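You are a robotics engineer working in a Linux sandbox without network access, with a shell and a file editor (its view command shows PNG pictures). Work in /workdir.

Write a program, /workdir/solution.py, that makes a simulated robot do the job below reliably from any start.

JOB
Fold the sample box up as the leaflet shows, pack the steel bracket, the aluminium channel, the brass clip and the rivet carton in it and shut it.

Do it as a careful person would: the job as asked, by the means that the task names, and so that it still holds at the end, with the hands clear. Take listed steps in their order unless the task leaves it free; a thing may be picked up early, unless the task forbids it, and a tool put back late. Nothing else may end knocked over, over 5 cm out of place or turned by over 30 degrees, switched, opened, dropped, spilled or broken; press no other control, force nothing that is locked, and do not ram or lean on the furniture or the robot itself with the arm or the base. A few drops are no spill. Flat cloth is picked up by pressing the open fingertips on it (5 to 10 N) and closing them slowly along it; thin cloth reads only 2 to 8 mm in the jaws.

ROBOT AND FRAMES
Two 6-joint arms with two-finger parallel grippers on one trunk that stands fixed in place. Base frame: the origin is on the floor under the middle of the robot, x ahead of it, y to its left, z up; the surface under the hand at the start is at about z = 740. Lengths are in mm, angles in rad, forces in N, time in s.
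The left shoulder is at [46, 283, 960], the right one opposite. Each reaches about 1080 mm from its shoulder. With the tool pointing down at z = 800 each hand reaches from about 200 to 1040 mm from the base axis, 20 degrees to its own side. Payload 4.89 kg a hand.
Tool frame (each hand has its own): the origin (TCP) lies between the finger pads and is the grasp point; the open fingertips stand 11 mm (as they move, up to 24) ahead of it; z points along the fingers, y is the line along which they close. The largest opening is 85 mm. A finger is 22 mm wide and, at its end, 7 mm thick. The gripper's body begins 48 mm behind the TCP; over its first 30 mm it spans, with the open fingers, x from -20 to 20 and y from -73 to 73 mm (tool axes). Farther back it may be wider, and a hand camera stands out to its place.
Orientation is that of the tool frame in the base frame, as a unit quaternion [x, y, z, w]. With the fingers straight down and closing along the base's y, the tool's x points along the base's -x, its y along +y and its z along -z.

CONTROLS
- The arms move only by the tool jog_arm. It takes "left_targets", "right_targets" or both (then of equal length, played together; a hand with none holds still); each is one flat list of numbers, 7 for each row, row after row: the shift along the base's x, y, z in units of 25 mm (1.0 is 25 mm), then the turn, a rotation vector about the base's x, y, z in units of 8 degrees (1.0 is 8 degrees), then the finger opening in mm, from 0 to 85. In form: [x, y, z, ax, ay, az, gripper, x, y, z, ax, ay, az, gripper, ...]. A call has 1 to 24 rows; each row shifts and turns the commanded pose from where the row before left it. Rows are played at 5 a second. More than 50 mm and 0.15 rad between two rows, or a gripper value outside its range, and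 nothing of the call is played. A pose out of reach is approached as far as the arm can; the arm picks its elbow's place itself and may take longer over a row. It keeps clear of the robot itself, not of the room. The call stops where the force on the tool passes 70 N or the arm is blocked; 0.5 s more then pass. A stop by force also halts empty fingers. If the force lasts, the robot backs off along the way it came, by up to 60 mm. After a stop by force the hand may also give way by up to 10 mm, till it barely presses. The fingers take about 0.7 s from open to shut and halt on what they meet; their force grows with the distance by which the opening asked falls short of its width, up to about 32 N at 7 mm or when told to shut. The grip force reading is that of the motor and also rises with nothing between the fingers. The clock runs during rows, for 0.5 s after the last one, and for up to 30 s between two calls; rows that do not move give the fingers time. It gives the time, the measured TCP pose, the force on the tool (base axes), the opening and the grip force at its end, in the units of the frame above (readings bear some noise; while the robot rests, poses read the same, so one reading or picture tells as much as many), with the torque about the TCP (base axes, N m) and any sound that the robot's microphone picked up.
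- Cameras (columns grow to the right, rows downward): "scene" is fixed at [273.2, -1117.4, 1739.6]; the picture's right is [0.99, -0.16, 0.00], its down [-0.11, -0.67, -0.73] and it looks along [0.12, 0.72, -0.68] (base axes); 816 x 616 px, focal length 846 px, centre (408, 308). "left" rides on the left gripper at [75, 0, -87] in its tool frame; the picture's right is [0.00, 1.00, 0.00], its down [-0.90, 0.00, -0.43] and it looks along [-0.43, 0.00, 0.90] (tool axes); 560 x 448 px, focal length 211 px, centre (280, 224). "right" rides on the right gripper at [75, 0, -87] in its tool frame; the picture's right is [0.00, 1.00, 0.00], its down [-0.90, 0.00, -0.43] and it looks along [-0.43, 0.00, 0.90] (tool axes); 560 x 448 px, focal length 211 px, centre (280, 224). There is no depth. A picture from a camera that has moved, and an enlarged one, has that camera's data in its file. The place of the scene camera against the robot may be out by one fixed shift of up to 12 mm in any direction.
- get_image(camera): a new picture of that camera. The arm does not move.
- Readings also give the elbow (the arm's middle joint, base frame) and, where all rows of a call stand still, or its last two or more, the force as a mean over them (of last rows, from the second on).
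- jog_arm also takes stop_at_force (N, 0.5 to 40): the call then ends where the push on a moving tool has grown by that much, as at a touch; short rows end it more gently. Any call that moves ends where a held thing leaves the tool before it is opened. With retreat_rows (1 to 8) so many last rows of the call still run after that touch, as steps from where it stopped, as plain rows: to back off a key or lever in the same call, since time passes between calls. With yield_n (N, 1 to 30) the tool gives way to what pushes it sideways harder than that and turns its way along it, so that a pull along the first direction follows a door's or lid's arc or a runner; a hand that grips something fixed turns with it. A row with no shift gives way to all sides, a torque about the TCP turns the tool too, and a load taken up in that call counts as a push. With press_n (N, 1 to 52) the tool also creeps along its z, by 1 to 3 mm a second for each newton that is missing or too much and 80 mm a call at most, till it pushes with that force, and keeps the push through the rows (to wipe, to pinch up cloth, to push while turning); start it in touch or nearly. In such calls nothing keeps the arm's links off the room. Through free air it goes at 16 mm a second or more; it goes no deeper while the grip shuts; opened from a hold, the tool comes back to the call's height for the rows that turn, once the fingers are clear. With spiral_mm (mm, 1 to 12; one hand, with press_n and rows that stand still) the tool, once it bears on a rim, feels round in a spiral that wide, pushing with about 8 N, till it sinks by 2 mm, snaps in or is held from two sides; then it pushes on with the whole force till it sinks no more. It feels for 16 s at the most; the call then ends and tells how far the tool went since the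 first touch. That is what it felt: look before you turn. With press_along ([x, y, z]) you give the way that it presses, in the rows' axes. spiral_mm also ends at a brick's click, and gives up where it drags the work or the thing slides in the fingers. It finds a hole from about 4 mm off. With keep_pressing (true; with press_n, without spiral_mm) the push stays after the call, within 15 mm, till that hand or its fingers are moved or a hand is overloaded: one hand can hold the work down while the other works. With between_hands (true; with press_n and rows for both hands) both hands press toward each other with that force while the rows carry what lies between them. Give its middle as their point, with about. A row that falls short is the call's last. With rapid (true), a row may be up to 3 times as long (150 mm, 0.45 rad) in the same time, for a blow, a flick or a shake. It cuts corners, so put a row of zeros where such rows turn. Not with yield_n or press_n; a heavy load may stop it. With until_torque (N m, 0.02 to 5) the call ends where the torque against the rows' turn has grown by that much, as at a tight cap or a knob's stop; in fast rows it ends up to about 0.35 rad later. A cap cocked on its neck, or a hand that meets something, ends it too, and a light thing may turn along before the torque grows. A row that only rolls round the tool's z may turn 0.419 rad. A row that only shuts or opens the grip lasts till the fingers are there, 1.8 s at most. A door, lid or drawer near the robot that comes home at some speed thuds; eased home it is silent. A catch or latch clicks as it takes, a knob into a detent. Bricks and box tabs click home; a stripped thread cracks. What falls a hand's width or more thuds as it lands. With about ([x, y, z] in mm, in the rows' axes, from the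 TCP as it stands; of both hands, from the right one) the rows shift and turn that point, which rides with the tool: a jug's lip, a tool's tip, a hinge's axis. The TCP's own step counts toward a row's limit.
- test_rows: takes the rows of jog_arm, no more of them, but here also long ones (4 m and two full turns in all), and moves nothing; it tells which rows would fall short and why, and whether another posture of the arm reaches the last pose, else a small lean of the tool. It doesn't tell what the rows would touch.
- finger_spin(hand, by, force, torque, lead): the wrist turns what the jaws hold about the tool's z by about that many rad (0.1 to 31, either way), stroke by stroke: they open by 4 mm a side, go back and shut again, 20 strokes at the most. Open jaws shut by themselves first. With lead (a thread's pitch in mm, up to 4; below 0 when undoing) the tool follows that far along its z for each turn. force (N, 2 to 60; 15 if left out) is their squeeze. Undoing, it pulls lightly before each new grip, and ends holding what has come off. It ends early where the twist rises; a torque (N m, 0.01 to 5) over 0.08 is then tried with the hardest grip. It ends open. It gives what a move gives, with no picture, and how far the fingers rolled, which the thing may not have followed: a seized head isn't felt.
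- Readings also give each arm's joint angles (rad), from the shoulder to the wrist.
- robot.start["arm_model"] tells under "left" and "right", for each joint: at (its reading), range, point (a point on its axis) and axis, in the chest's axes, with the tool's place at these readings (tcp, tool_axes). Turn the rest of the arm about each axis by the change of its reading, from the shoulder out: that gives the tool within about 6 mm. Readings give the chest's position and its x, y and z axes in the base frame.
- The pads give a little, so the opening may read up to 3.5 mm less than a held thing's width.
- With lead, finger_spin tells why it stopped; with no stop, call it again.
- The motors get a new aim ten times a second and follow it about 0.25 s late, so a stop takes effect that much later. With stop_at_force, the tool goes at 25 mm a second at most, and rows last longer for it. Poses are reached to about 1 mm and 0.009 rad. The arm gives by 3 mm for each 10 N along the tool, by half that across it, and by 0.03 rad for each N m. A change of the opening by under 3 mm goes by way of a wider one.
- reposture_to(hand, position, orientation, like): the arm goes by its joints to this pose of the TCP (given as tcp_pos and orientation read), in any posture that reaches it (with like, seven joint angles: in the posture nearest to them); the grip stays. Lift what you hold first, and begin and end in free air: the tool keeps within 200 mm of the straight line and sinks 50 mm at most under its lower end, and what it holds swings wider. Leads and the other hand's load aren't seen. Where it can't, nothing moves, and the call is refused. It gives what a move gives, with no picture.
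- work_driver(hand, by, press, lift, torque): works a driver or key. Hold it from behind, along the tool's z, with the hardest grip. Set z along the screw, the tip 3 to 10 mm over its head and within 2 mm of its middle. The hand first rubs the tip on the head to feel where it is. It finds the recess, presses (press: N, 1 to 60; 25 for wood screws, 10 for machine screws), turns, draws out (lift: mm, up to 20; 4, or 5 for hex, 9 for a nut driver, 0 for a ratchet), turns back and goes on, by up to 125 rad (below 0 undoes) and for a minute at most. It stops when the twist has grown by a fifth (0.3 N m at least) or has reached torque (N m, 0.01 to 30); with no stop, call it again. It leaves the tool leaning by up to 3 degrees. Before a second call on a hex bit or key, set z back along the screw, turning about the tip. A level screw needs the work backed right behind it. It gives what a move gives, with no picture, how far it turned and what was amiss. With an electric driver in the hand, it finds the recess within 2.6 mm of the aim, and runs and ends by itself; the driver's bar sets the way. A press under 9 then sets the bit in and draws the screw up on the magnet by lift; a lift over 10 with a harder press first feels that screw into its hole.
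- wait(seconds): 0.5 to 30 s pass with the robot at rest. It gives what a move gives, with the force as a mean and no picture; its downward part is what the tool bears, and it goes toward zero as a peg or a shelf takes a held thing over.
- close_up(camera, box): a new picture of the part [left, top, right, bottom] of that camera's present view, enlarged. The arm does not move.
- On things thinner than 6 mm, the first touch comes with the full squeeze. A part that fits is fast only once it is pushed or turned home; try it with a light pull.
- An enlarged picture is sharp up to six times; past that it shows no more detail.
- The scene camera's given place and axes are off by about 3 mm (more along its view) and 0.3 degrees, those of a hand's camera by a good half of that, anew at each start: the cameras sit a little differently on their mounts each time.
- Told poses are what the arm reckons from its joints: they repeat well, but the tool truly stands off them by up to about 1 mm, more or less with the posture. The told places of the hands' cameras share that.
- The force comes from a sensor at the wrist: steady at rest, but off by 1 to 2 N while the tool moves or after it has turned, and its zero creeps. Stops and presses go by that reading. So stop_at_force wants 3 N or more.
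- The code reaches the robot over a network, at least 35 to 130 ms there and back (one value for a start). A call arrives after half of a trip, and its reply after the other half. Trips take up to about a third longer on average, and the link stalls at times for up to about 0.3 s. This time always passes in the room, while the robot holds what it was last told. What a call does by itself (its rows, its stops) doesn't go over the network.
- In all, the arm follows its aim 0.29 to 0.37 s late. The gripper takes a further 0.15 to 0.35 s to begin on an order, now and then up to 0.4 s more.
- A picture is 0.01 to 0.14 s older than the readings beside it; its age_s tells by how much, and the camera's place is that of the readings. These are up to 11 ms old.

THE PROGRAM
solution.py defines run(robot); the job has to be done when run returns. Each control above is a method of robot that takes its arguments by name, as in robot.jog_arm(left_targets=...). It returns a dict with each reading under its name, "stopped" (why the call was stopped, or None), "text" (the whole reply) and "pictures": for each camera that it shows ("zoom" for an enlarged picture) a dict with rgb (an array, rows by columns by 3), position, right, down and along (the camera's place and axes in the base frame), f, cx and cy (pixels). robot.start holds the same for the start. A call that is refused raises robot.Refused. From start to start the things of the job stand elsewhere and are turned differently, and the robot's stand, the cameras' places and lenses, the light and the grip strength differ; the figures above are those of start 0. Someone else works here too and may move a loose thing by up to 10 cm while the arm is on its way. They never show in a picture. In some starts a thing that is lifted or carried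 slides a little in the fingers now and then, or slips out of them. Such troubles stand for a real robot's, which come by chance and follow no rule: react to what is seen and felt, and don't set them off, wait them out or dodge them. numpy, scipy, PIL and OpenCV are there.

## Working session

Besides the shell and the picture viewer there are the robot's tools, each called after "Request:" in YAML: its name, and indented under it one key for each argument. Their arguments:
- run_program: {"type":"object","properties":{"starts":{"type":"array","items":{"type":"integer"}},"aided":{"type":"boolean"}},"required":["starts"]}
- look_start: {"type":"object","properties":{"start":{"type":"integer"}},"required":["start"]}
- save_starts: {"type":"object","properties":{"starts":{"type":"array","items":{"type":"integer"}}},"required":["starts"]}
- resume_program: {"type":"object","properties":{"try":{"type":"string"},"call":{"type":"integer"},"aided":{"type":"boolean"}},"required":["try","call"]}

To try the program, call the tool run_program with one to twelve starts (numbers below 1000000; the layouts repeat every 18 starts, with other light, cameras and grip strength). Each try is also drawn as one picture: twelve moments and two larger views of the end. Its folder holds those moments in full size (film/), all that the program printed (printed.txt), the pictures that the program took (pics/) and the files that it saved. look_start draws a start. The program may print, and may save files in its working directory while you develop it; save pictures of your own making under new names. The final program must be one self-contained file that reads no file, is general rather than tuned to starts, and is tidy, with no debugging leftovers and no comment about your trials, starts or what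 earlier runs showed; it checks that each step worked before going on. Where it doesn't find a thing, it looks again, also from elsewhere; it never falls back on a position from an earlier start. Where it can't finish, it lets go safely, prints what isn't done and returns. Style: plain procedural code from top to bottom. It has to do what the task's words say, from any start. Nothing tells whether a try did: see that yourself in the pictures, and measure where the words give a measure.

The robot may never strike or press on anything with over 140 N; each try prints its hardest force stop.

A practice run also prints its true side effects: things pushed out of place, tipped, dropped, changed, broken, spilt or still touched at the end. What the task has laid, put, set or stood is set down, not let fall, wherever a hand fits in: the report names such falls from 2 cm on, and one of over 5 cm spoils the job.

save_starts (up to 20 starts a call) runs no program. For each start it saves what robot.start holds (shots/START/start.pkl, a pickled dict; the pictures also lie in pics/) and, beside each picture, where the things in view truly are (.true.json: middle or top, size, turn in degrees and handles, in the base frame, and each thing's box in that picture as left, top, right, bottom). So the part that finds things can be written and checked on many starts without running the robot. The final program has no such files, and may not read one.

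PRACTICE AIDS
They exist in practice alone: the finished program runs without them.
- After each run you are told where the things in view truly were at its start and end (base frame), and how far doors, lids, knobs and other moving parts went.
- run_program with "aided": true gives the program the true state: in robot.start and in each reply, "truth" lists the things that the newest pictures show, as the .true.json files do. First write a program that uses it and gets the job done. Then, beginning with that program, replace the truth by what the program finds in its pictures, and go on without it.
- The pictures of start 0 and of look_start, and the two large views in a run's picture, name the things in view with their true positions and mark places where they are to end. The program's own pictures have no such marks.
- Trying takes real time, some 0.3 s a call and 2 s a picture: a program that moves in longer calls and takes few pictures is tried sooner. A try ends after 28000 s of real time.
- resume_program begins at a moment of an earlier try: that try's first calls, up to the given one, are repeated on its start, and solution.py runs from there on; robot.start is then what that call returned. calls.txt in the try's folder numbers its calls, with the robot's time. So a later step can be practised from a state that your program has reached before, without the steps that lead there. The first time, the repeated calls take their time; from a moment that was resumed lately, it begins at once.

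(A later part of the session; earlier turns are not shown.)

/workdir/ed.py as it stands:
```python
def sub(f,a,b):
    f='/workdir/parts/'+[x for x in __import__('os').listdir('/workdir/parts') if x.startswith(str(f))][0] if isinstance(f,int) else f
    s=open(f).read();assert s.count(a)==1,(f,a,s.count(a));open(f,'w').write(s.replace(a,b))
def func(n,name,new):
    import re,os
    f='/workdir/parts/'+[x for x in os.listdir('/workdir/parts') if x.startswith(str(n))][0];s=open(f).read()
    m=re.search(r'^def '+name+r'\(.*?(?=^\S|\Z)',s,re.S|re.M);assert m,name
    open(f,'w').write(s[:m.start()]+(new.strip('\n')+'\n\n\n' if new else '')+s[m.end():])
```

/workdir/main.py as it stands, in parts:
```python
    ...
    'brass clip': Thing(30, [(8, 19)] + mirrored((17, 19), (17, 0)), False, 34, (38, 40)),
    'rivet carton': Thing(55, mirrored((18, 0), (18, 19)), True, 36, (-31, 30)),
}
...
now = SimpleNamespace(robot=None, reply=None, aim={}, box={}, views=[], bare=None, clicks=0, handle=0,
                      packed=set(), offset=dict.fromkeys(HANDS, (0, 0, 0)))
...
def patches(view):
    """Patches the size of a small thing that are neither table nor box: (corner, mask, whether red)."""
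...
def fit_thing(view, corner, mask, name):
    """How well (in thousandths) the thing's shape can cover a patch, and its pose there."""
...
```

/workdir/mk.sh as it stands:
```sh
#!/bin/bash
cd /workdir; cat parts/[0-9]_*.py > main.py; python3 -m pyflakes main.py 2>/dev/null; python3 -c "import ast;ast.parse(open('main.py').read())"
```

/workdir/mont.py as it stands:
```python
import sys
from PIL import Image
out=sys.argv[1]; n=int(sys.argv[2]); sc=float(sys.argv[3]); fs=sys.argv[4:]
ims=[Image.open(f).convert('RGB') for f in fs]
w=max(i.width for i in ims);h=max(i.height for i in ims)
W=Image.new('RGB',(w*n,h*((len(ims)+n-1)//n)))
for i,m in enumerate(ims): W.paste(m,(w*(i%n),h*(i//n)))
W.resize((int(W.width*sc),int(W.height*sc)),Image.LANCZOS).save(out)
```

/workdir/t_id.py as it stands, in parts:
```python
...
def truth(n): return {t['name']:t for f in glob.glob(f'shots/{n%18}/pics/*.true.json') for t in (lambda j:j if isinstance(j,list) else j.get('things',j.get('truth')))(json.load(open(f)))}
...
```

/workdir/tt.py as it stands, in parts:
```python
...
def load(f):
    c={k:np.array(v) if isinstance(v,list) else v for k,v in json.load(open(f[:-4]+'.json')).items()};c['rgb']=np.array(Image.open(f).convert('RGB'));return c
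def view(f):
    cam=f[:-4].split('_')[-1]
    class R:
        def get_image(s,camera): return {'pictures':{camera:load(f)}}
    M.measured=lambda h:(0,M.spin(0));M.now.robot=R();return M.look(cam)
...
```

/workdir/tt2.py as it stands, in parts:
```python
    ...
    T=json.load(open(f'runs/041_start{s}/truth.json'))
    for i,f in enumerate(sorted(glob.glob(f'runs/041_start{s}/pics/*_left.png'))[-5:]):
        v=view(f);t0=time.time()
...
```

```bash
cd /workdir && sed -n 366,760p main.py
```

```text
def fit_thing(view, corner, mask, name):
    """How well (in thousandths) the thing's shape can cover a patch, and its pose there."""
    thing = THINGS[name]
    faces = np.array([[(end * thing.length / 2, *point) for point in pair for end in (1, -1)]
                      for pair in zip(thing.profile, thing.profile[1:])])

    def overlap(place):
        shape = silhouette(view, to_base(faces.reshape(-1, 3), place).reshape(faces.shape), corner, mask.shape) > 0
        return 1000 * np.sum(shape & mask) / np.sum(shape | mask)

    middle, _, angle = cv2.minAreaRect(cv2.findNonZero(np.uint8(mask)))
    x, y = MAP_ORIGIN + view.eye[:2] + (corner + middle - view.eye[:2]) * (1 - 9 / view.eye[2])
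    places = [climb(overlap, {'x': x, 'y': y, 'yaw': angle + turn}, [{'x': 1}, {'y': 1}, {'yaw': 3}], (4, 1.5, 0.5))
              for turn in (0, 90, 180, 270)]
    place = max(places, key=overlap)
    return overlap(place), place


def spot_of(place):
    return to_box((place['x'], place['y'], TABLE))


def sight(view):
    """The poses of the things that a view shows, by name. What is packed is only looked for in the box."""
    found = []
    for corner, mask, red in patches(view):
        fits = [(*fit_thing(view, corner, mask, name), name) for name, thing in THINGS.items() if thing.red == red]
        fits = [(overlap, place, name) for overlap, place, name in fits
                if overlap > 680 and (name not in now.packed or np.abs(spot_of(place)).max() < 80)]
        found += sorted(fits, key=itemgetter(0))[-1:]
    return {name: place for _, place, name in sorted(found, key=itemgetter(0))}


# ---------------------------------------------------------------- keeping track of the box

def stand_back(height=250, yaw=0):
    """Lift both hands clear and take them to where their cameras overlook the box."""
    paths = {}
    for hand, y in zip(HANDS, (120, -230)):
        lookout = pose((40 * cos(yaw), y, height), tool(yaw), 85, at=(0, 0, 0), rows=2)
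        paths[hand] = [raised(hand, rows=3), lookout, lookout]
    move(**paths)


def chart():
    """Note where the newest views show bare table or the box, and where anything else."""
    seen, taken = False, False
    for view in now.views:
        box = box_cells(view, 6) | box_cells(view, 30) & (view.card > 0.5)
        seen, taken = seen | view.seen, taken | view.seen & (view.card > -0.5) & ~box
    now.bare = np.where(seen, ~taken, now.bare)


def survey(*angles):
    """Measure the box's pose and the angles of the named panels; look again from higher up if need be."""
    for height in (250, 250, 380, 250):
        stand_back(height)
        now.views, before = [look(hand) for hand in HANDS], now.box
        now.box = fit(now.views, fit(now.views, before), angles)
        if moved_by(before) < 40 and match(now.views, now.box) > 40000:
            return chart()
    raise GiveUp('the box is not to be seen')


def find_box():
    """Rise above everything on the table and search it for the flat blank."""
    now.box = {**dict.fromkeys(PANELS, 0.0), 'x': 0, 'y': 0, 'yaw': 0}
    now.bare = np.zeros(MAP_SIZE[::-1], bool)
    move(**{hand: [raised(hand, 340)] for hand in HANDS})
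    for x, y in ((400, -150), (500, -350), (500, 100)):
        now.box.update(x=x, y=y, yaw=0)
        stand_back(380)
        now.views = [look(hand) for hand in HANDS]
        now.box = find_blank(now.views)
        if match(now.views, now.box) > 90000 and abs(now.box['yaw']) < 75:
            return chart()
    raise GiveUp('no flat box lies on the table the way that the arms can fold it')


def calibrate_cameras():
    """Find how far each camera sits off its told place, by sighting the blank from opposite turns of the wrist."""
    offsets = {hand: np.zeros(3) for hand in HANDS}
    for yaw in (90, -90):
        stand_back()
        stand_back(yaw=yaw)
        for hand in HANDS:
            box = climb(partial(match, [look(hand)]), now.box, [{'x': 1}, {'y': 1}], (2, 0.7, 0.25))
            offsets[hand] += measured(hand)[1].inv().apply(to_base(UP) - to_base(UP, box)) / 2
    now.offset = {hand: np.clip(offset, -6, 6) for hand, offset in offsets.items()}


# ---------------------------------------------------------------- making room

def distance_inside(mask):
    """For each cell, how far it lies inside the mask; below zero outside."""
    inside, outside = (cv2.distanceTransform(np.uint8(part), cv2.DIST_L2, 5) for part in (mask, ~mask))
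    return inside - outside


def lookup(layer, points):
    """What a layer of the map holds at points (x, y) of the base frame."""
    column, row = np.clip(points - MAP_ORIGIN, 0, np.subtract(MAP_SIZE, 1)).astype(int).T
    return layer[row, column]


def table_top():
    bare = cv2.morphologyEx(np.uint8(now.bare), cv2.MORPH_OPEN, square(25))
    outline = max(cv2.findContours(bare, cv2.RETR_EXTERNAL, cv2.CHAIN_APPROX_SIMPLE)[0], key=cv2.contourArea)
    return cv2.fillConvexPoly(np.zeros_like(bare), cv2.convexHull(outline), 1) > 0


def box_outline():
    """Points round the box as seen from straight above, in the box frame."""
    above = SimpleNamespace(eye=np.array([0, 0, 1e6]))
    cells = cv2.findContours(silhouette(above, corners(now.box)), cv2.RETR_EXTERNAL, cv2.CHAIN_APPROX_NONE)[0]
    return [to_box((*cell + MAP_ORIGIN, TABLE))[:2] for cell in np.vstack(cells)[::25, 0]]


def best_place(steps):
    """The (x, y, yaw) of the box that best suits the first of the steps, or None if it lies well enough."""
    table = table_top()
    things = cv2.morphologyEx(np.uint8(table & ~now.bare), cv2.MORPH_OPEN, square(13))
    to_edge, to_things = distance_inside(table), distance_inside(things == 0)
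    here = np.array([now.box['x'], now.box['y'], now.box['yaw']])
    places = np.vstack([here, np.mgrid[-180:181:6, -180:181:10, -18:19:3].reshape(3, -1).T + (*here[:2], 0)])
    stages = [here + share * (places - here) for share in (0.3, 0.6, 1)]
    stages = [(stage[:, 0], stage[:, 1], cos(stage[:, 2]), sin(stage[:, 2])) for stage in stages]

    def spot(point, stage=-1):
        x, y, c, s = stages[stage]
        return np.column_stack([x + point[0] * c - point[1] * s, y + point[0] * s + point[1] * c])

    def lack(distances, point, radius, stage=-1):
        return np.maximum(radius - lookup(distances, spot(point, stage)), 0) ** 2

    cost = 0.3 * np.linalg.norm(places[:, :2] - here[:2], axis=1) + (places[:, 2] / 6) ** 4
    for point in box_outline():
        cost += lack(to_edge, point, 5) / 10 + lack(to_things, point, 15)
        cost += lack(to_things, point, 3, 0) + lack(to_things, point, 3, 1)
    for step in steps:
        strain = sum(lack(to_things, (x, y), radius) for x, y, radius in step.room)
        for hand, point in zip(HANDS, step.hands):
            stretch = np.linalg.norm(spot(point) - SHOULDER[hand], axis=1)
            beyond = np.max([REACH[0] - stretch, stretch - REACH[1], NEAREST_X - spot(point)[:, 0]], axis=0)
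            strain = strain + lack(to_edge, point, 22) + np.maximum(beyond, 0) ** 2
        cost += strain if step is steps[0] else np.minimum(strain / 20, 30)
    return places[np.argmin(cost)] if cost[0] > cost.min() + 100 else None


def slide_box(place):
    """Draw the box over the table to another place by its flap."""
    angle = grip_flap()
    start = np.array([now.box['x'], now.box['y'], now.box['yaw']])
    path = []
    for share in np.linspace(0, 1, 16):
        now.box.update(zip(('x', 'y', 'yaw'), start + share * (place - start)))
        path.append(on_flap(angle + 0.5))
    move(right=path)
    release_flap(angle + 0.5)


def make_room(steps):
    """Slide the box, if need be, to where the hands can do the first of the steps."""
    for _ in range(3):
        place = best_place(steps)
        if place is None:
            return
        slide_box(place)
        survey()


# ---------------------------------------------------------------- folding

def confirm_box():
    """Look once more, just before a hand goes down, that the box still lies where it was."""
    if moved_by(fit([look(hand) for hand in HANDS], now.box)) > 12:
        raise Setback('the box has been moved')


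def other(hand):
    return HANDS[1 - HANDS.index(hand)]


def edge_grip(hand, name):
    """The turn of the tool, and its point, with which the side of the shut fingers meets a panel's edge."""
    out = PANELS[name][2]
    turn = tool(0 if out[0] else 90 if hand == 'left' else -90)
    return turn, TIP + turn.inv().apply((-10 * out[0], -10 * out[1], 0))


def beside(hand, name, distance, z, rows=1):
    """The waypoint with the side of the shut fingertips so far out from a panel's hinge."""
    _, hinge, out, _ = PANELS[name]
    turn, contact = edge_grip(hand, name)
    x, y = hinge + distance * np.array(out)
    return pose((now.handle if name == 'flap' else x, y, z), turn, at=contact, rows=rows)


def pin(hand, name, width, spot, lean):
    """Bring a hand over a panel's edge and lay the other hand's fingertips on `spot` of the parent panel."""
    holder, top = other(hand), folded(PANELS[name][0], (*spot, CARD))
    hover = HOVER + 1.5 * top[2]
    move(**{hand: [beside(hand, name, width + 6, z) for z in (hover + 60, hover)],
            holder: [pose((*top[:2], z), lean) for z in (hover + 60, hover)]})
    confirm_box()
    move(**{holder: [pose(top + 10 * UP, lean), pose((*spot, 5), lean, rows=1 + int(top[2] / 8))]})
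    move(**{hand: [beside(hand, name, width + 6, 7, rows=4)]})


def pry(hand, name, width, spot, lean, press, push, strokes=(35,)):
    """Break the crease of a panel that lies on the table, and return how far the box gave way.

    The other hand pins the parent panel at `spot`, aiming `press` mm into it. The fingers push on
    the panel's edge with `push` newtons and lift it by friction, to each angle of `strokes` in
    turn. A short first stroke leaves the edge proud of the table, which gives the next a surer hold.
    """
    hinge, out = (np.array([*vector, 0]) for vector in PANELS[name][1:3])
    contact = edge_grip(hand, name)[1]

    def at(distance, z, rows=1):
        return beside(hand, name, distance, z, rows)

    pin(hand, name, width, spot, lean)
    if not move(**{hand: [at(width + 6, -4, 8)]}, touch=3):
        raise Setback('no table under the fingers')
    floor, idle = min(fingertip(hand)[2], 1), force(hand)
    move(**{hand: [at(width + 6, floor + 2), at(width + 3, floor + 1)],
            other(hand): [pose((*spot, CARD - press), lean, rows=4)]})

    # A push along the arm makes the hand rise or sink a little.
    outward = now.aim[hand][0][:2] - SHOULDER[hand]
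    sag = -0.1 * spin(now.box['yaw']).apply(out)[:2] @ outward / np.linalg.norm(outward)
    distance, z = width - 6, floor + 0.6 + 9 * sag
    move(**{hand: [at(distance, z, 4)]})
    for _ in range(4):
        missing = push - (force(hand) - idle) @ out
        if missing < 2:
            break
        step = np.clip(missing / 1.4, 1, 5)
        distance, z = distance - step, z + floor + 0.6 - fingertip(hand, contact)[2] + 1.4 * step * sag
        move(**{hand: [at(distance, z, 2)]})
    edge = (fingertip(hand, contact) - hinge) @ out
    give = edge - width + 0.5

    def arc(angles):
        return [at(give + (distance - give) * cos(a), z + width * sin(a)) for a in angles]

    for top in strokes:
        move(**{hand: [at(edge + 0.3, floor + 0.6, 2), at(edge + 0.3, floor - 1.5, 2)]})
        move(**{hand: [at(distance, z - 1, 3)]})
        move(**{hand: arc(a for a in (0.5, 1.5, 3, 5, 8, 12, 16, 21, 27, 35) if a <= top)})
        if top < strokes[-1]:
            move(**{hand: arc(np.linspace(top, 0.3 * top, 6)) + [at(edge + 1.5, z + width * sin(top / 4), 3)]})
    return give


def push_up(name, width, give, angle=90):
    """Get well under a panel's raised edge and push the panel up to `angle`."""
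    def at(distance, z):
        return beside('right', name, give + distance, z)

    move(right=[at(width - 2, width / 2), at(width + 5, 10), at(width + 4, 2.5)])
    move(right=[at((width - 4) * cos(a), width * min(sin(a) - 0.2, 0.72))
                for a in (15, 22, 30, 38, 46, 55, 65, 78, 90) if a <= angle])


def round_hinge(angle, radius):
    """How far out from its hinge, and how high, a point on a panel's outer face stands."""
    return radius * cos(angle) + CARD / 2 * sin(angle), radius * sin(angle) + CARD / 2 * (1 - cos(angle))


def crease(name, give, radius, angle, seconds):
    """Bend a standing panel well past where it is to stay, and ease it back."""
    def at(a):
        distance, z = round_hinge(a, radius)
        return beside('right', name, give + distance, z)

    move(right=[at(a) for a in np.linspace(100, angle, 7)])
    wait(seconds)
    move(right=[at(a) for a in np.linspace(angle - 15, 0.4 * angle, 5)])
    move(right=[raised('right', 80)])


def fold_side(side):
    """Stand a side wall up."""
    sign, name = SIDES[side], side + ' side'
    give = pry('right', name, 48.5, (-50 * sign, 0), tool(0, 36, 90 + 19 * sign), press=11, push=15)
    push_up(name, 48.5, give)
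    crease(name, give, 36, 165, 8)
    now.box.update({name: 92, side + ' front ear': SPLAY, side + ' back ear': SPLAY})
    survey(name, side + ' front ear', side + ' back ear')
    return now.box[name] > 75


def fold_ear(side, end):
    """Sweep an ear round its hinge with one finger and pinch it against its side wall."""
    sign, name = SIDES[side], f'{side} {end} ear'
    if end == 'front':
        hand, way, spot, lean = 'left', 1, np.array([0, -50, CARD]), tool(0, 35, -90)
    else:
        hand, way, spot, lean = 'right', -1, np.array([0, 82, 51]), tool(0, 12, 90)
    holder, turn = other(hand), tool(90 * way)

    def at(x, y, z, opening=45, rows=1):
        return pose((sign * (x + opening / 2), way * y, z), turn, opening, (0, 0, reach(opening)), rows)

    def pinch(opening, z, rows):
        return at(85 - opening, 60, z, opening, rows)

    move(**{hand: [at(124, 93, HOVER + 50), at(124, 93, HOVER)], holder: [pose((*spot[:2], HOVER), lean)]})
    confirm_box()
    move(**{holder: [pose(spot + 9 * UP, lean), pose(spot - 6 * UP, lean, rows=3)]})
    move(**{hand: [at(124, 93, 9, rows=4), at(112, 122, 9), at(88, 140, 9), at(64, 134, 10), at(51, 115, 14, rows=2),
                   at(52, 94, 19, rows=2), at(57, 80, 22), at(62, 62, 22)]})
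    move(**{hand: [pinch(30, 22, 2), pinch(20, 22, 2), pinch(12, 22, 3)]})
    wait(1)
    move(**{hand: [pinch(22, 22, 3), pinch(30, 22, 2), pinch(30, HOVER, 2)]})
    now.box[name] = 95
    survey(side + ' side')
    now.box[name] = ear_angle(now.views[HANDS.index(hand)], name)
    return now.box[name] >= 75


def astride(opening, z, outside, rows=1, lean=0):
    """The waypoint with the fingers on both sides of the front wall, the outer one at Y = `outside`."""
    return pose((0, outside, z), tool(0, lean, 90), opening, (0, opening / 2, reach(opening)), rows)


def roll_front():
    """Raise the front wall, roll it over the ears and get the left fingers astride it."""
    lean = tool(0, 35, -90)
    pin_middle = [pose((0, 0, 12), lean), pose((0, 0, -6), lean, rows=3)]
    if now.box['wall top'] + now.box['inner wall'] > 45:
        move(left=[astride(36, HOVER, 150, lean=45)], right=[pose((0, 0, HOVER), lean)])
        move(left=[astride(36, 22, 150, lean=45)], right=pin_middle)
        move(left=[astride(36, 34, 112, 4, 45), astride(36, 40, 89, 4, 45), astride(36, 40, 89, 8)])
        return
    give = pry('left', 'front wall', 101.4, (0, -40), lean, press=7, push=10, strokes=(8, 21, 35))

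    def over(a, radius):
        distance, z = round_hinge(a, radius)
        return beside('left', 'front wall', give + distance, 48 + z)

    move(left=[beside('left', 'front wall', give + 95 * cos(a), 3 + 95 * sin(a)) for a in (45, 55, 65, 78)])
    move(left=[over(90, 40)] + [over(a, 38) for a in (105, 120, 135)] + [over(a, 34) for a in (150, 165, 175)])
    move(left=[pose((0, 66, 56), tool())], right=[raised('right', 20)])
    move(right=pin_middle)
    move(left=[astride(36, 57, 92, 4), astride(36, 45, 90)])


def fold_front():
    """Roll the front wall over, pinch it double and press its tabs into the slots."""
    roll_front()
    move(left=[astride(36, 8, 89, 6)])
    move(left=[astride(30, 8, 89, 2), astride(24, 9, 89, 2), astride(18, 11, 89, 2), astride(12, 14, 89, 2),
               astride(3, 18, 84.5, 2), astride(3, 26, 84.5, 4)])
    move(left=[astride(3, 15, 84.5, 2), astride(3, 6, 84.5, 6), astride(7, 6, 86.5, 4), astride(7, 2.5, 86.5, 4)])
    move(left=[astride(24, 10, 95, 4), astride(24, 62, 95), astride(0, 62, 81, 4)])
    move(left=[astride(0, 42, 81, 3), astride(0, 37, 81, 3)])
    move(left=[raised('left', rows=3)])
    now.box.update({'front wall': 90, 'wall top': 90, 'inner wall': 90, 'far side': 90, 'near side': 90})
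    if now.clicks < 2:
        survey('front wall', 'wall top', 'inner wall')
        return False
    survey('front wall')
    return now.box['front wall'] > 75


def on_flap(angle, opening=0, away=0, rows=1):
    """The waypoint with the lower finger under the flap, while the back wall and lid stand at `angle`."""
    point = spin(-angle, 'x').apply((0, -229 - opening / 15 - away, 7.5 if opening else 11)) + (now.handle, -86.6, 1.5)
    return pose(point, tool(0, 50 - 0.85 * angle, -90), opening, (0, -opening / 2, reach(opening)), rows)


def lid_slope():
    end = folded('lid', (0, -298, 1.5))
    return np.degrees(np.arctan2(max(end[2] - 1.5, 0), -86.6 - end[1]))


def grip_flap():
    """Pinch the flap, after turning it up just enough for a handle if it lies flat; return the lid's slope."""
    wrist = to_base((0, -450, 0))[:2]
    cramped = np.linalg.norm(wrist - SHOULDER['right']) < REACH[0] + 10 or to_base((0, -340, 0))[0] < 390
    now.handle = 48 if cramped else 0
    if now.box['flap'] < 10:
        give = pry('right', 'flap', 40, (now.handle, -190), tool(0, 32, 90), press=13, push=17)
        push_up('flap', 40, give, 65)
        move(right=[beside('right', 'flap', 50, 25)])
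        now.box['flap'] = 30
        survey()
    angle = lid_slope()
    move(right=[pose((now.handle, -370, 220), tool(0, 25, -90), 46), on_flap(angle + 15, 46, 50)])
    confirm_box()
    move(right=[on_flap(angle, 46, 50, 4)])
    move(right=[on_flap(angle, 46, rows=4)] + [on_flap(angle, opening) for opening in range(42, 5, -4)])
```

```bash
cd /workdir && P=runs/057_start125/pics && python3 mont.py /tmp/m.png 3 0.9 $P/308_left.png $P/311_left.png $P/313_left.png $P/315_left.png $P/317_left.png $P/319_left.png
```

```text
(no output)
```

View /tmp/m.png

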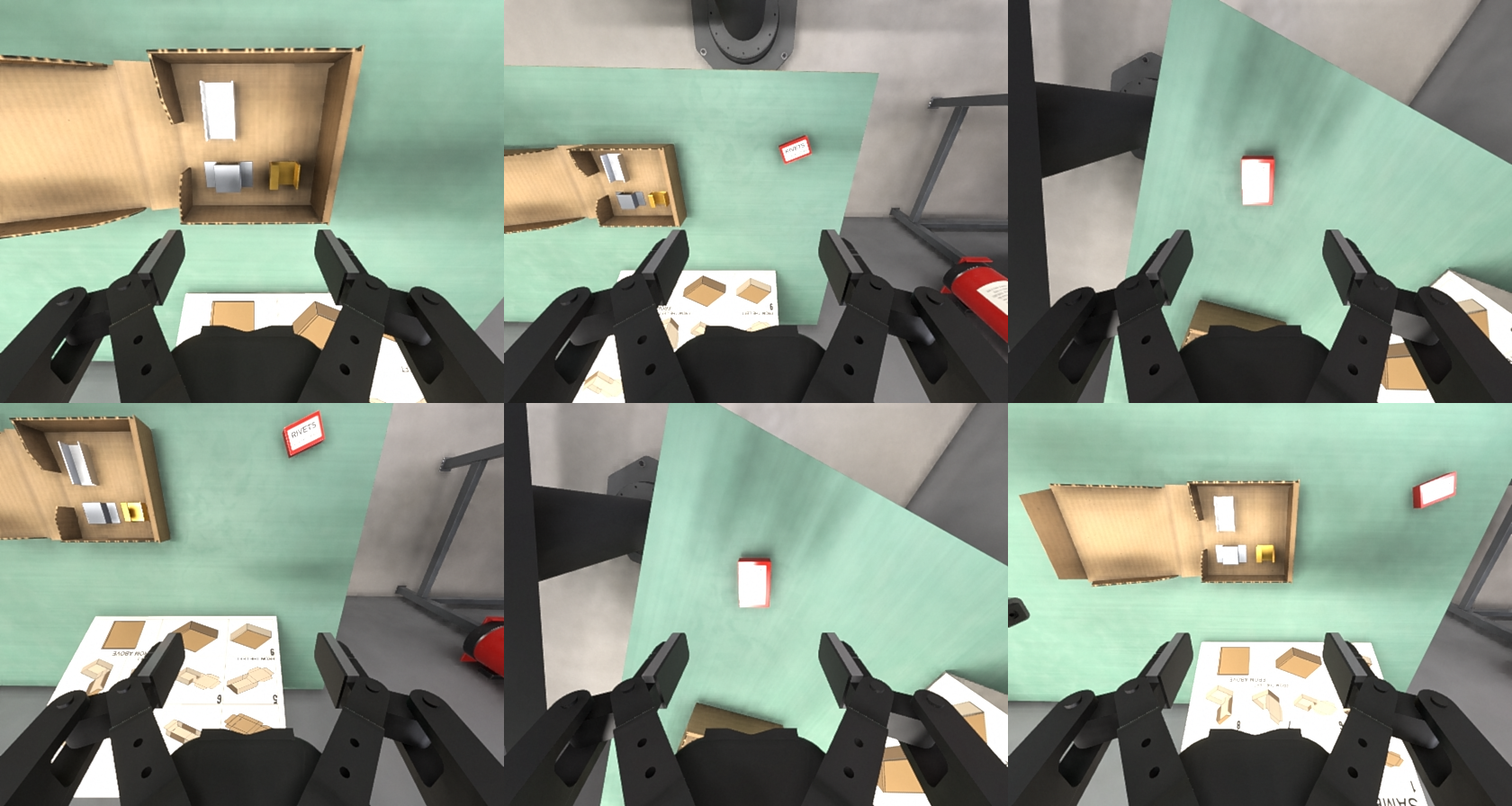

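```bash
cd /workdir && sed -n 318,366p main.py; cat t_id.py; cat t_see.py
```

```text
def find_blank(views):
    """The pose of the flat blank, from the largest patch of card."""
    card = cv2.morphologyEx(np.uint8(sum(view.card for view in views) > 0.5), cv2.MORPH_OPEN, square(9))
    card = cv2.morphologyEx(card, cv2.MORPH_CLOSE, square(9))
    patches = cv2.findContours(card, cv2.RETR_EXTERNAL, cv2.CHAIN_APPROX_SIMPLE)[0]
    if not patches:
        return now.box
    middle, size, angle = cv2.minAreaRect(max(patches, key=cv2.contourArea))
    x, y = middle + MAP_ORIGIN
    yaw = (angle + (90 if size[0] > size[1] else 0) + 90) % 180 - 90
    guesses = [{**now.box, 'x': x - FLOOR_AHEAD * sin(a), 'y': y + FLOOR_AHEAD * cos(a), 'yaw': a}
               for a in (yaw, yaw - np.copysign(180, yaw))]
    return fit(views, max(guesses, key=lambda box: match(views, box)))


def ear_angle(view, name):
    """The angle of an upright ear, from the dark line of its cut top edge."""
    if match(now.views, {**now.box, name: SPLAY}) > match(now.views, {**now.box, name: 90}):
        return SPLAY
    _, hinge, out, _ = PANELS[name]
    edge = [(np.copysign(128, hinge[0]), hinge[1] + distance * out[1], CARD / 2) for distance in range(16, 42, 2)]
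    lines = cv2.morphologyEx(view.light, cv2.MORPH_BLACKHAT, square(7))
    lines = np.sqrt(cv2.dilate(lines, square(5)))

    def likelihood(angle):
        column, row = cast(view, to_base(folded(name, edge, {**now.box, name: angle}))).round().astype(int).T
        return lines[row, column].mean() + 0.08 * (75 <= angle <= 120)

    return max(range(-45, 146, 5), key=likelihood)


def patches(view):
    """Patches the size of a small thing that are neither table nor box: (corner, mask, whether red)."""
    # Glare can give brass the colour of card.
    stray = (cv2.erode(np.uint8(view.card > -0.8), square(7)) > 0) & ~box_cells(view, 10)
    foreign = cv2.morphologyEx(np.uint8(view.seen & (view.odd | stray)), cv2.MORPH_CLOSE, square(3))
    _, labels, stats, middles = cv2.connectedComponentsWithStats(cv2.erode(foreign, square(9)))
    for label in np.nonzero((stats[:, 4] > 150) & (stats[:, 2:4].max(axis=1) < 85))[0]:
        corner = np.clip(middles[label].astype(int) - 60, 0, np.subtract(MAP_SIZE, 120))
        window = np.s_[corner[1]:corner[1] + 120, corner[0]:corner[0] + 120]
        near = cv2.distanceTransform(np.uint8(labels[window] != label), cv2.DIST_L2, 5) < 14
        mask = near & (foreign[window] > 0)
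        if view.seen[window][near].mean() > 0.92:
            yield corner, mask, np.mean(view.tint[window][mask].sum(axis=1) > 0.8) > 0.1


def fit_thing(view, corner, mask, name):
import main as M,json,sys,numpy as np,glob,pickle,os
from tt import *
from multiprocessing import Pool
cv2.setNumThreads(1)
def truth(n): return {t['name']:t for f in glob.glob(f'shots/{n%18}/pics/*.true.json') for t in (lambda j:j if isinstance(j,list) else j.get('things',j.get('truth')))(json.load(open(f)))}
J=[]
for n in range(36):
    b=truth(n)['sample box']
    J+=[(f,n,{**dict.fromkeys(M.PANELS,0),'x':b['centre'][0],'y':b['centre'][1],'yaw':b['yaw']%360-180}) for f in glob.glob(f'shots/{n}/pics/*left.png')]
for d in sorted(glob.glob('runs/04[2-8]*')+glob.glob('runs/0[5-9]*')):
    try: S=json.load(open(d+'/snap.json'));P=[p for p in pics(d[5:]) if 'hover_over' in p[1]][:14]
    except Exception: continue
    J+=[(p[2],int(d.split('start')[1]),([S[0]]+[s for s in S if s['n']<p[0]])[-1]['box']) for p in P]
def job(j):
    f,n,M.now.box=j;T=truth(n);v=view(f);o=[]
    for corner,mask,red in M.patches(v):
        fits={k:M.fit_thing(v,corner,mask,k) for k,t in M.THINGS.items() if t.red==red};p=max(fits.values(),key=lambda x:x[0])[1]
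        k=min(M.THINGS,key=lambda k:np.hypot(*(np.array(T[k]['centre'][:2])-(p['x'],p['y']))));e=np.hypot(*(np.array(T[k]['centre'][:2])-(p['x'],p['y'])))
        w=np.s_[corner[1]:corner[1]+120,corner[0]:corner[0]+120];L=v.light[w];g=v.card[w]<-0.9
        if e>20 and np.abs(M.spot_of(p)).max()<70: continue
        o.append(dict(f=f,k=k if e<20 else 'none',s={a[:3]:b[0] for a,b in fits.items()},e=e,h=v.eye[2],light=np.median(L[mask])-np.median(L[g]) if g.any() else 0,p=p,
          dy=(fits[k][1]['yaw']-T[k]['yaw']+(90 if 'carton' in k else 0))%180-90 if k in fits else 99,off=np.hypot(p['x']-100-v.eye[0],p['y']+950-v.eye[1])/v.eye[2]))
    return o
if __name__=='__main__':
    R=sum(Pool(os.cpu_count()).map(job,J),[]);pickle.dump(R,open('/tmp/id.pkl','wb'));print(len(J),len(R))
    for k in [*M.THINGS,'none']:
        for close in (0,1):
            r=[x for x in R if x['k']==k and (x['h']<250)==close and (k=='none' or x['s'].get(k[:3],0)>700)]
            if not r: continue
            q=lambda v:np.round(np.percentile(v,[0,5,50,95,100]),2)
            if k=='none': print(k,close,len(r),q([max(x['s'].values()) for x in r]));continue
            print(k,close,len(r),'own',q([x['s'][k[:3]] for x in r]).round(),'lead',q([x['s'][k[:3]]-max([0]+[v for a,v in x['s'].items() if a!=k[:3]]) for x in r]).round(),'light',q([x['light'] for x in r]),'yaw',q([abs(x['dy']) for x in r])[2:].round())
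import main as M,json,sys,numpy as np,glob
from tt import *
run,name=sys.argv[1:3];L=open(f'runs/{run}/log.txt').read()
import re
n0=int(re.search(r'STEP (\d+) pack the \w* ?'+name,L).group(1));k=0
for a in pics(run):
    if a[0]>n0 and 'hover_over' in a[1] and k<int(sys.argv[3]):
        k+=1;v=view(a[2]);o=[]
        for corner,mask,red in M.patches(v):
            fits=[(round(M.fit_thing(v,corner,mask,n)[0]),n[:3]) for n,t in M.THINGS.items() if t.red==red];o.append(f'{corner+60+M.MAP_ORIGIN}'+' '.join(f'{n}{s}' for s,n in fits))
        print(a[0],a[2][-12:],np.round(v.eye+(100,-950,0)),' | '.join(o))
```

```bash
cd /workdir && cat > t_red.py <<'EOF'
import main as M,json,sys,numpy as np,glob,pickle,os
from tt import *
from multiprocessing import Pool
import t_id
cv2.setNumThreads(1)
J=list(t_id.J)
for d in glob.glob('runs/05[7-9]*')+glob.glob('runs/0[6-9]*'):
    if os.path.exists(d+'/snap.json'): continue
    fs=sorted(glob.glob(d+'/pics/*_left.png'));k=0
    for f in fs:
        n=int(f.split('/')[-1][:3])
        if n>100 and not os.path.exists(f'{d}/pics/{n+1:03d}_right.png') and k<24:
            k+=1;J.append((f,int(d.split('start')[1]),{**dict.fromkeys(M.PANELS,0),'x':450,'y':-200,'yaw':0,'nobox':1}))
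bc=M.box_cells
M.box_cells=lambda v,m: np.ones(v.seen.shape,bool) if 'nobox' in M.now.box else bc(v,m)
def job(j):
    f,n,M.now.box=j;T=t_id.truth(n);v=view(f);o=[]
    for corner,mask,red in M.patches(v):
        s,p=M.fit_thing(v,corner,mask,'rivet carton')
        k=min(M.THINGS,key=lambda k:np.hypot(*(np.array(T[k]['centre'][:2])-(p['x'],p['y']))));e=np.hypot(*(np.array(T[k]['centre'][:2])-(p['x'],p['y'])))
        w=np.s_[corner[1]:corner[1]+120,corner[0]:corner[0]+120];t=v.tint[w][mask].sum(axis=1)
        o.append(dict(f=f,k=k if e<20 else 'none',s=s,h=v.eye[2],p=p,r=[np.mean(t>x) for x in (0.55,0.65,0.8,1.0)]))
    return o
if __name__=='__main__':
    R=sum(Pool(os.cpu_count()).map(job,J),[]);pickle.dump(R,open('/tmp/red.pkl','wb'));print(len(J),len(R))
    for k in [*M.THINGS,'none']:
        r=[x for x in R if x['k']==k]
        print(k,len(r))
        for i in range(4): print('   ',np.round(np.percentile([x['r'][i] for x in r],[0,1,5,50,95,99,100]),3))
EOF
time python3 t_red.py
```

```text
count 23 22
count 7 6
count 21 20
378 1044
steel bracket 75
    [0. 0. 0. 0. 0. 0. 0.]
    [0. 0. 0. 0. 0. 0. 0.]
    [0. 0. 0. 0. 0. 0. 0.]
    [0. 0. 0. 0. 0. 0. 0.]
aluminium channel 132
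    [0. 0. 0. 0. 0. 0. 0.]
    [0. 0. 0. 0. 0. 0. 0.]
    [0. 0. 0. 0. 0. 0. 0.]
    [0. 0. 0. 0. 0. 0. 0.]
brass clip 201
    [0. 0. 0. 0. 0. 0. 0.]
    [0. 0. 0. 0. 0. 0. 0.]
    [0. 0. 0. 0. 0. 0. 0.]
    [0. 0. 0. 0. 0. 0. 0.]
rivet carton 252
    [0.008 0.17  0.293 0.462 0.563 0.618 0.629]
    [0.    0.095 0.207 0.394 0.515 0.579 0.585]
    [0.    0.028 0.1   0.301 0.457 0.525 0.529]
    [0.    0.    0.046 0.179 0.374 0.449 0.476]
none 384
    [0.    0.    0.    0.    0.261 0.478 0.547]
    [0.    0.    0.    0.    0.213 0.439 0.448]
    [0.    0.    0.    0.    0.16  0.385 0.406]
    [0.    0.    0.    0.    0.099 0.316 0.334]
real	0m41.653s
user	1m19.337s
sys	0m1.231s
```

```bash
cd /workdir && python3 - <<'EOF'
import pickle,numpy as np
R=pickle.load(open('/tmp/red.pkl','rb'))
r=sorted([x for x in R if x['k']=='rivet carton'],key=lambda x:x['r'][0])
for x in r[:14]: print(x['f'],round(x['s']),round(x['h']),np.round(x['r'],3))
print()
r=sorted([x for x in R if x['k']=='rivet carton'],key=lambda x:x['s'])
for x in r[:8]: print(x['f'],round(x['s']),round(x['h']),np.round(x['r'],3))
print()
for x in sorted([x for x in R if x['k']=='none' and x['r'][0]>0.005],key=lambda x:x['r'][0]): print(x['f'],round(x['s']),round(x['h']),np.round(x['r'],3),round(x['p']['x']),round(x['p']['y']))
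EOF
```

```text
runs/048_start19/pics/348_left.png 914 391 [0.008 0.    0.    0.   ]
shots/22/pics/000_left.png 895 348 [0.074 0.033 0.006 0.   ]
runs/057_start125/pics/337_left.png 920 222 [0.169 0.111 0.075 0.039]
runs/048_start23/pics/309_left.png 894 391 [0.171 0.079 0.036 0.   ]
runs/057_start125/pics/298_left.png 973 222 [0.174 0.121 0.057 0.005]
runs/057_start125/pics/342_left.png 921 221 [0.182 0.121 0.084 0.046]
runs/057_start125/pics/317_left.png 919 222 [0.186 0.132 0.095 0.057]
runs/057_start125/pics/313_left.png 918 221 [0.19  0.141 0.079 0.036]
runs/057_start125/pics/321_left.png 919 221 [0.194 0.153 0.094 0.053]
runs/057_start125/pics/326_left.png 923 221 [0.199 0.158 0.095 0.054]
shots/25/pics/000_left.png 854 387 [0.221 0.145 0.019 0.   ]
shots/11/pics/000_left.png 905 398 [0.242 0.127 0.061 0.009]
runs/057_start113/pics/341_left.png 914 222 [0.281 0.232 0.181 0.091]
runs/057_start125/pics/328_left.png 915 391 [0.303 0.189 0.071 0.   ]

runs/048_start23/pics/311_left.png 737 221 [0.387 0.356 0.301 0.238]
runs/048_start24/pics/265_left.png 744 221 [0.526 0.472 0.406 0.324]
runs/048_start19/pics/339_left.png 751 391 [0.475 0.395 0.287 0.137]
runs/055_start51/pics/279_left.png 776 219 [0.534 0.463 0.374 0.287]
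runs/055_start51/pics/294_left.png 777 221 [0.509 0.465 0.4   0.316]
runs/048_start31/pics/276_left.png 784 220 [0.5   0.436 0.366 0.288]
runs/055_start51/pics/322_left.png 789 391 [0.464 0.359 0.231 0.081]
runs/055_start51/pics/277_left.png 791 389 [0.482 0.369 0.235 0.08 ]

runs/055_start43/pics/333_left.png 875 221 [0.307 0.25  0.188 0.117] 562 101
runs/057_start121/pics/361_left.png 966 236 [0.436 0.373 0.283 0.171] 427 -104
runs/057_start121/pics/363_left.png 965 236 [0.439 0.381 0.29  0.173] 427 -104
runs/057_start119/pics/350_left.png 981 236 [0.449 0.397 0.331 0.231] 411 -45
runs/057_start119/pics/348_left.png 979 236 [0.454 0.404 0.334 0.238] 411 -46
runs/057_start126/pics/350_left.png 938 236 [0.456 0.418 0.343 0.226] 432 -148
runs/057_start126/pics/352_left.png 938 236 [0.459 0.418 0.343 0.226] 432 -148
runs/057_start110/pics/404_left.png 957 235 [0.462 0.408 0.319 0.214] 428 -226
runs/044_start3/pics/382_left.png 907 221 [0.463 0.421 0.359 0.274] 562 96
runs/057_start110/pics/406_left.png 956 235 [0.465 0.409 0.322 0.215] 428 -226
runs/057_start116/pics/337_left.png 935 236 [0.47  0.439 0.383 0.317] 417 -9
runs/057_start116/pics/339_left.png 931 236 [0.471 0.441 0.38  0.317] 417 -9
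runs/057_start135/pics/359_left.png 967 236 [0.472 0.426 0.363 0.268] 438 -166
runs/057_start135/pics/357_left.png 965 236 [0.473 0.43  0.366 0.273] 438 -167
runs/057_start113/pics/353_left.png 975 236 [0.477 0.439 0.406 0.316] 483 -156
runs/057_start120/pics/365_left.png 939 236 [0.478 0.446 0.395 0.333] 483 -98
runs/057_start120/pics/367_left.png 937 236 [0.478 0.442 0.399 0.334] 483 -98
runs/057_start113/pics/351_left.png 976 236 [0.478 0.439 0.401 0.315] 483 -156
runs/044_start3/pics/380_left.png 911 372 [0.527 0.448 0.325 0.206] 560 96
runs/055_start43/pics/331_left.png 922 391 [0.547 0.436 0.257 0.16 ] 563 102
```

```bash
cd /workdir && sed -i 's/for x in (0.55,0.65,0.8,1.0)\]/for x in (0.45,0.5,0.55,0.6)],q=np.percentile(t,97)/' t_red.py && python3 t_red.py && python3 - <<'EOF'
import pickle,numpy as np
R=pickle.load(open('/tmp/red.pkl','rb'))
for k in set(x['k'] for x in R): print(k,np.round(np.percentile([x['q'] for x in R if x['k']==k],[0,1,5,50,90,95,99,100]),2))
EOF
```

```text
count 23 22
count 7 6
count 21 20
378 1044
steel bracket 75
    [0. 0. 0. 0. 0. 0. 0.]
    [0. 0. 0. 0. 0. 0. 0.]
    [0. 0. 0. 0. 0. 0. 0.]
    [0. 0. 0. 0. 0. 0. 0.]
aluminium channel 132
    [0. 0. 0. 0. 0. 0. 0.]
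    [0. 0. 0. 0. 0. 0. 0.]
    [0. 0. 0. 0. 0. 0. 0.]
    [0. 0. 0. 0. 0. 0. 0.]
brass clip 201
    [0. 0. 0. 0. 0. 0. 0.]
    [0. 0. 0. 0. 0. 0. 0.]
    [0. 0. 0. 0. 0. 0. 0.]
    [0. 0. 0. 0. 0. 0. 0.]
rivet carton 252
    [0.06  0.225 0.413 0.546 0.653 0.679 0.684]
    [0.026 0.198 0.337 0.501 0.599 0.644 0.653]
    [0.008 0.17  0.293 0.462 0.563 0.618 0.629]
    [0.    0.136 0.254 0.429 0.536 0.596 0.607]
none 384
    [0.    0.    0.    0.    0.369 0.523 0.692]
    [0.    0.    0.    0.    0.297 0.498 0.616]
    [0.    0.    0.    0.    0.261 0.478 0.547]
    [0.    0.    0.    0.    0.234 0.456 0.49 ]
brass clip [-0.04 -0.03 -0.03  0.02  0.35  0.36  0.41  0.41]
steel bracket [0.33 0.34 0.35 0.38 0.4  0.4  0.41 0.41]
aluminium channel [0.29 0.3  0.33 0.37 0.38 0.39 0.4  0.41]
none [-0.02  0.    0.04  0.38  0.41  1.12  1.55  1.65]
rivet carton [0.48 0.81 1.04 1.25 1.43 1.46 1.51 1.57]
```

```bash
cd /workdir && python3 - <<'EOF'
from ed import *
sub(3,"np.mean(view.tint[window][mask].sum(axis=1) > 0.8) > 0.1","np.mean(view.tint[window][mask].sum(axis=1) > 0.55) > 0.03")
EOF
./mk.sh; cat runs/057_start109/printed.txt; grep -n "" runs/057_start109/calls.txt | sed -n 100,150p | cut -c1-260; cat dry2.py; cat d.sh
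```

```text
Setback while trying to fold up the near side: stopped in row 4 (right hand): the force on the tool passed its limit at 70 N (the readings are from after the stop); the commanded pose is now the measured one
Setback while trying to fold in the near front ear: a hand fell short by 28 mm
Setback while trying to fold in the near front ear: a hand fell short by 28 mm
Setback while trying to fold in the near front ear: a hand fell short by 21 mm
Setback while trying to fold in the near front ear: a hand fell short by 20 mm
Setback while trying to fold in the near front ear: a hand fell short by 39 mm
Stopped: could not fold in the near front ear. Not done: fold in the near front ear, fold and lock the front wall, fold in the far back ear, fold in the near back ear, fold up the back wall, fold in the far wing, fold in the near wing, fold in the flap, pack the steel bracket, pack the aluminium channel, pack the brass clip, pack the rivet carton, check the contents, shut the box
100:100 178.1 s jog_arm
101:101 178.2 s get_image
102:102 178.4 s get_image
103:103 182.1 s jog_arm
104:104 182.2 s get_image
105:105 182.4 s get_image
106:106 184.2 s jog_arm
107:107 188.7 s jog_arm
108:108 190.8 s jog_arm
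109:109 194.7 s jog_arm
110:110 197.3 s jog_arm
111:111 198.8 s jog_arm
112:112 201.9 s jog_arm
113:113 202.0 s get_image
114:114 202.3 s get_image
115:115 207.0 s jog_arm
116:116 207.1 s get_image
117:117 207.3 s get_image
118:118 209.6 s jog_arm
119:119 212.8 s jog_arm
120:120 215.5 s jog_arm
121:121 217.1 s wait
122:122 220.1 s jog_arm
123:123 224.1 s jog_arm
124:124 224.2 s get_image
125:125 224.5 s get_image
126:126 227.9 s jog_arm
127:127 228.0 s get_image
128:128 228.2 s get_image
129:129 230.0 s jog_arm
130:130 234.2 s jog_arm
131:131 236.0 s jog_arm
132:132 239.9 s jog_arm
133:133 242.6 s jog_arm
134:134 244.1 s jog_arm
135:135 247.2 s jog_arm
136:136 247.3 s get_image
137:137 247.5 s get_image
138:138 252.7 s jog_arm
139:139 252.7 s get_image
140:140 252.9 s get_image
141:141 254.7 s jog_arm
142:142 258.7 s jog_arm
143:143 258.8 s get_image
144:144 259.0 s get_image
145:145 263.6 s jog_arm
146:146 263.6 s get_image
147:147 263.8 s get_image
148:148 265.5 s jog_arm
149:149 269.6 s jog_arm
150:150 269.7 s get_image
"dry run of main.py with drawn pictures"
import sys,json,os,numpy as np,cv2,pickle
from dry import Fake,things,LEAF
from scipy.spatial.transform import Rotation as Rot
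import main as M
def edges(n):
    class R:
        def get_image(s,camera): return pickle.load(open(f'shots/{n}/start.pkl','rb'))
    M.now.offset['scene']=(0,0,0);M.now.reply={c+k:v for c in('left','right','scene') for k,v in(('_tcp_pos',(0,0,0)),('_orientation',(0,0,0,1)))};M.now.robot=R();g=np.any([M.look(c).card<-0.5 for c in ('left','right','scene')],0)
    g=cv2.morphologyEx(np.uint8(g),cv2.MORPH_OPEN,np.ones((45,45),np.uint8))
    return 100+np.argmax(g.sum(0)>60)+2,-950+np.nonzero(g.sum(1)>100)[0].max()-2
class F(Fake):
    def __init__(s,n):
        super().__init__(n,warn=int(os.environ.get('W',12)));s.x0,s.y1=edges(n);b=s.T['sample box']
        s.box0={**dict.fromkeys(M.PANELS,0),'x':b['centre'][0],'y':b['centre'][1],'yaw':b['yaw']%360-180};s.found=False
    def jog_arm(s,**k):
        touch=k.pop('stop_at_force',None);r=super().jog_arm(**k)
        r['right_opening']=max(r['right_opening'],2)
        r['left_opening']=r['left_opening']+(12 if 'left_targets' in k and sys._getframe(2).f_code.co_name=='carry' else 0)
        if touch==3:
            r['stopped']='as was asked'
            for h in M.HANDS:
                if h+'_targets' in k: r[h+'_tcp_pos']=r[h+'_tcp_pos']+(0,0,4)
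        return r
    def get_image(s,camera):
        R=Rot.from_quat(s.r[camera+'_orientation']);c=dict(position=s.r[camera+'_tcp_pos']+R.apply([75,0,-87]),right=R.apply([0,1,0]),down=R.apply([-.903,0,-.43]),along=R.apply([-.43,0,.903]),f=211.2,cx=280.,cy=224.)
        im=np.full((448,560,3),120,np.uint8)
        def poly(P,col):
            P=np.array(P,float);P=np.vstack([a+(b-a)*np.linspace(0,1,40)[:,None] for a,b in zip(P,np.roll(P,1,0))]) if len(P)<20 else P
            d=P-c['position'];z=d@c['along'];d=d[z>15];z=z[z>15]
            if len(z)>2: cv2.fillConvexPoly(im,cv2.convexHull(np.int32(np.stack([280+211.2*(d@c['right'])/z,224+211.2*(d@c['down'])/z],1))),col)
        poly([(s.x0,s.y1,740),(s.x0+700,s.y1,740),(s.x0+700,-1200,740),(s.x0,-1200,740)],(100,126,108))
        poly(s.leaf,(220,220,220))
        for p in M.corners(M.now.box if s.found else s.box0): poly(p,(182,150,110))
        for k,col in (('steel bracket',(130,130,135)),('aluminium channel',(200,200,200)),('brass clip',(200,160,50)),('rivet carton',(200,60,50))):
            t=s.T[k];poly(Rot.from_euler('z',t['yaw'],degrees=True).apply([(a*t['size'][0]/2,b*t['size'][1]/2,z*9.5) for a in (1,-1) for b in (1,-1) for z in (1,-1)])+t['centre'],col)
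        return {'pictures':{camera:{**c,'rgb':im}}}
fb,bp=M.find_box,M.best_place
def find_box(): fb();M.now.robot.found=True
def best_place(needs):
    p=bp(needs)
    if p is not None: print('   move',np.round([M.now.box[k] for k in ('x','y','yaw')]),'->',np.round(p),needs[0].title)
    return p
def carry_out(s):
    M.now.clicks=2;M.make_room(s);s[0].action(*s[0].arguments)
M.find_box,M.best_place,M.carry_out=find_box,best_place,carry_out
M.confirm_box=lambda:None
M.zoom=lambda *a:None
def force(h):
    L=sys._getframe(1).f_locals
    return L['out']*20 if 'idle' in L else np.zeros(3)
M.force=force
ft=M.fit
M.fit=lambda v,b,a=():b if M.now.robot.found else ft(v,b,a)
def sight(v):
    T=M.now.robot.T
    return {k:dict(x=T[k]['centre'][0],y=T[k]['centre'][1],yaw=T[k]['yaw']+(0 if 'carton' in k else 90)) for k in M.THINGS}
M.sight=sight
def is_packed():
    k=sys._getframe(1).f_locals.get('name')
    if not k: return []
    M.now.packed.add(k)
    T=M.now.robot.T;g=sight(0)[k];w=M.THINGS[k].width/2
    F=M.to_base([(x,s*y,0) for x in np.linspace(-11,11,9) for s in (1,-1) for y in (w+8,w+17)],g)
    for o in M.THINGS:
        if o!=k:
            t=T[o];d=np.linalg.norm(np.maximum(np.abs(M.spin(-t['yaw']).apply(F-t['centre'])[:,:2])-np.array(t['size'][:2])/2,0),axis=1).min()
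            if d<6: print('   finger gap',k,o,round(d))
    T[k]['centre']=M.to_base((*M.THINGS[k].slot,12));T[k]['size']=[10,10,19];return []
M.look_inside=is_packed
M.flap_is_tucked=lambda:M.look_down((40,50),130)
for n in map(int,sys.argv[1:]):
    f=F(n);print(n,'edge',f.x0,f.y1);M.run(f)
    seen={}
    for bad,where in f.log:
        for k,v in bad.items():
            key=(k,'<'.join(w for w in where.split('<') if not w.startswith(('move','jog','carry','run'))))
            kk=k+' '+key[1].split('<')[-1].split(':')[0];seen[kk]=min(v,seen.get(kk,99))
    print('   ',seen)
export OMP_NUM_THREADS=1
(python3 dry2.py 0 1 2 3 4 5 6 7 8 > /tmp/a.txt 2>&1 &  python3 dry2.py 9 10 11 12 13 14 15 16 17 > /tmp/b.txt 2>&1; wait); cat /tmp/a.txt /tmp/b.txt | grep -v -E "^The box|^ *\{\}" | sed 's/\. */ /g; s/fold \(in\|up\) the//'
```

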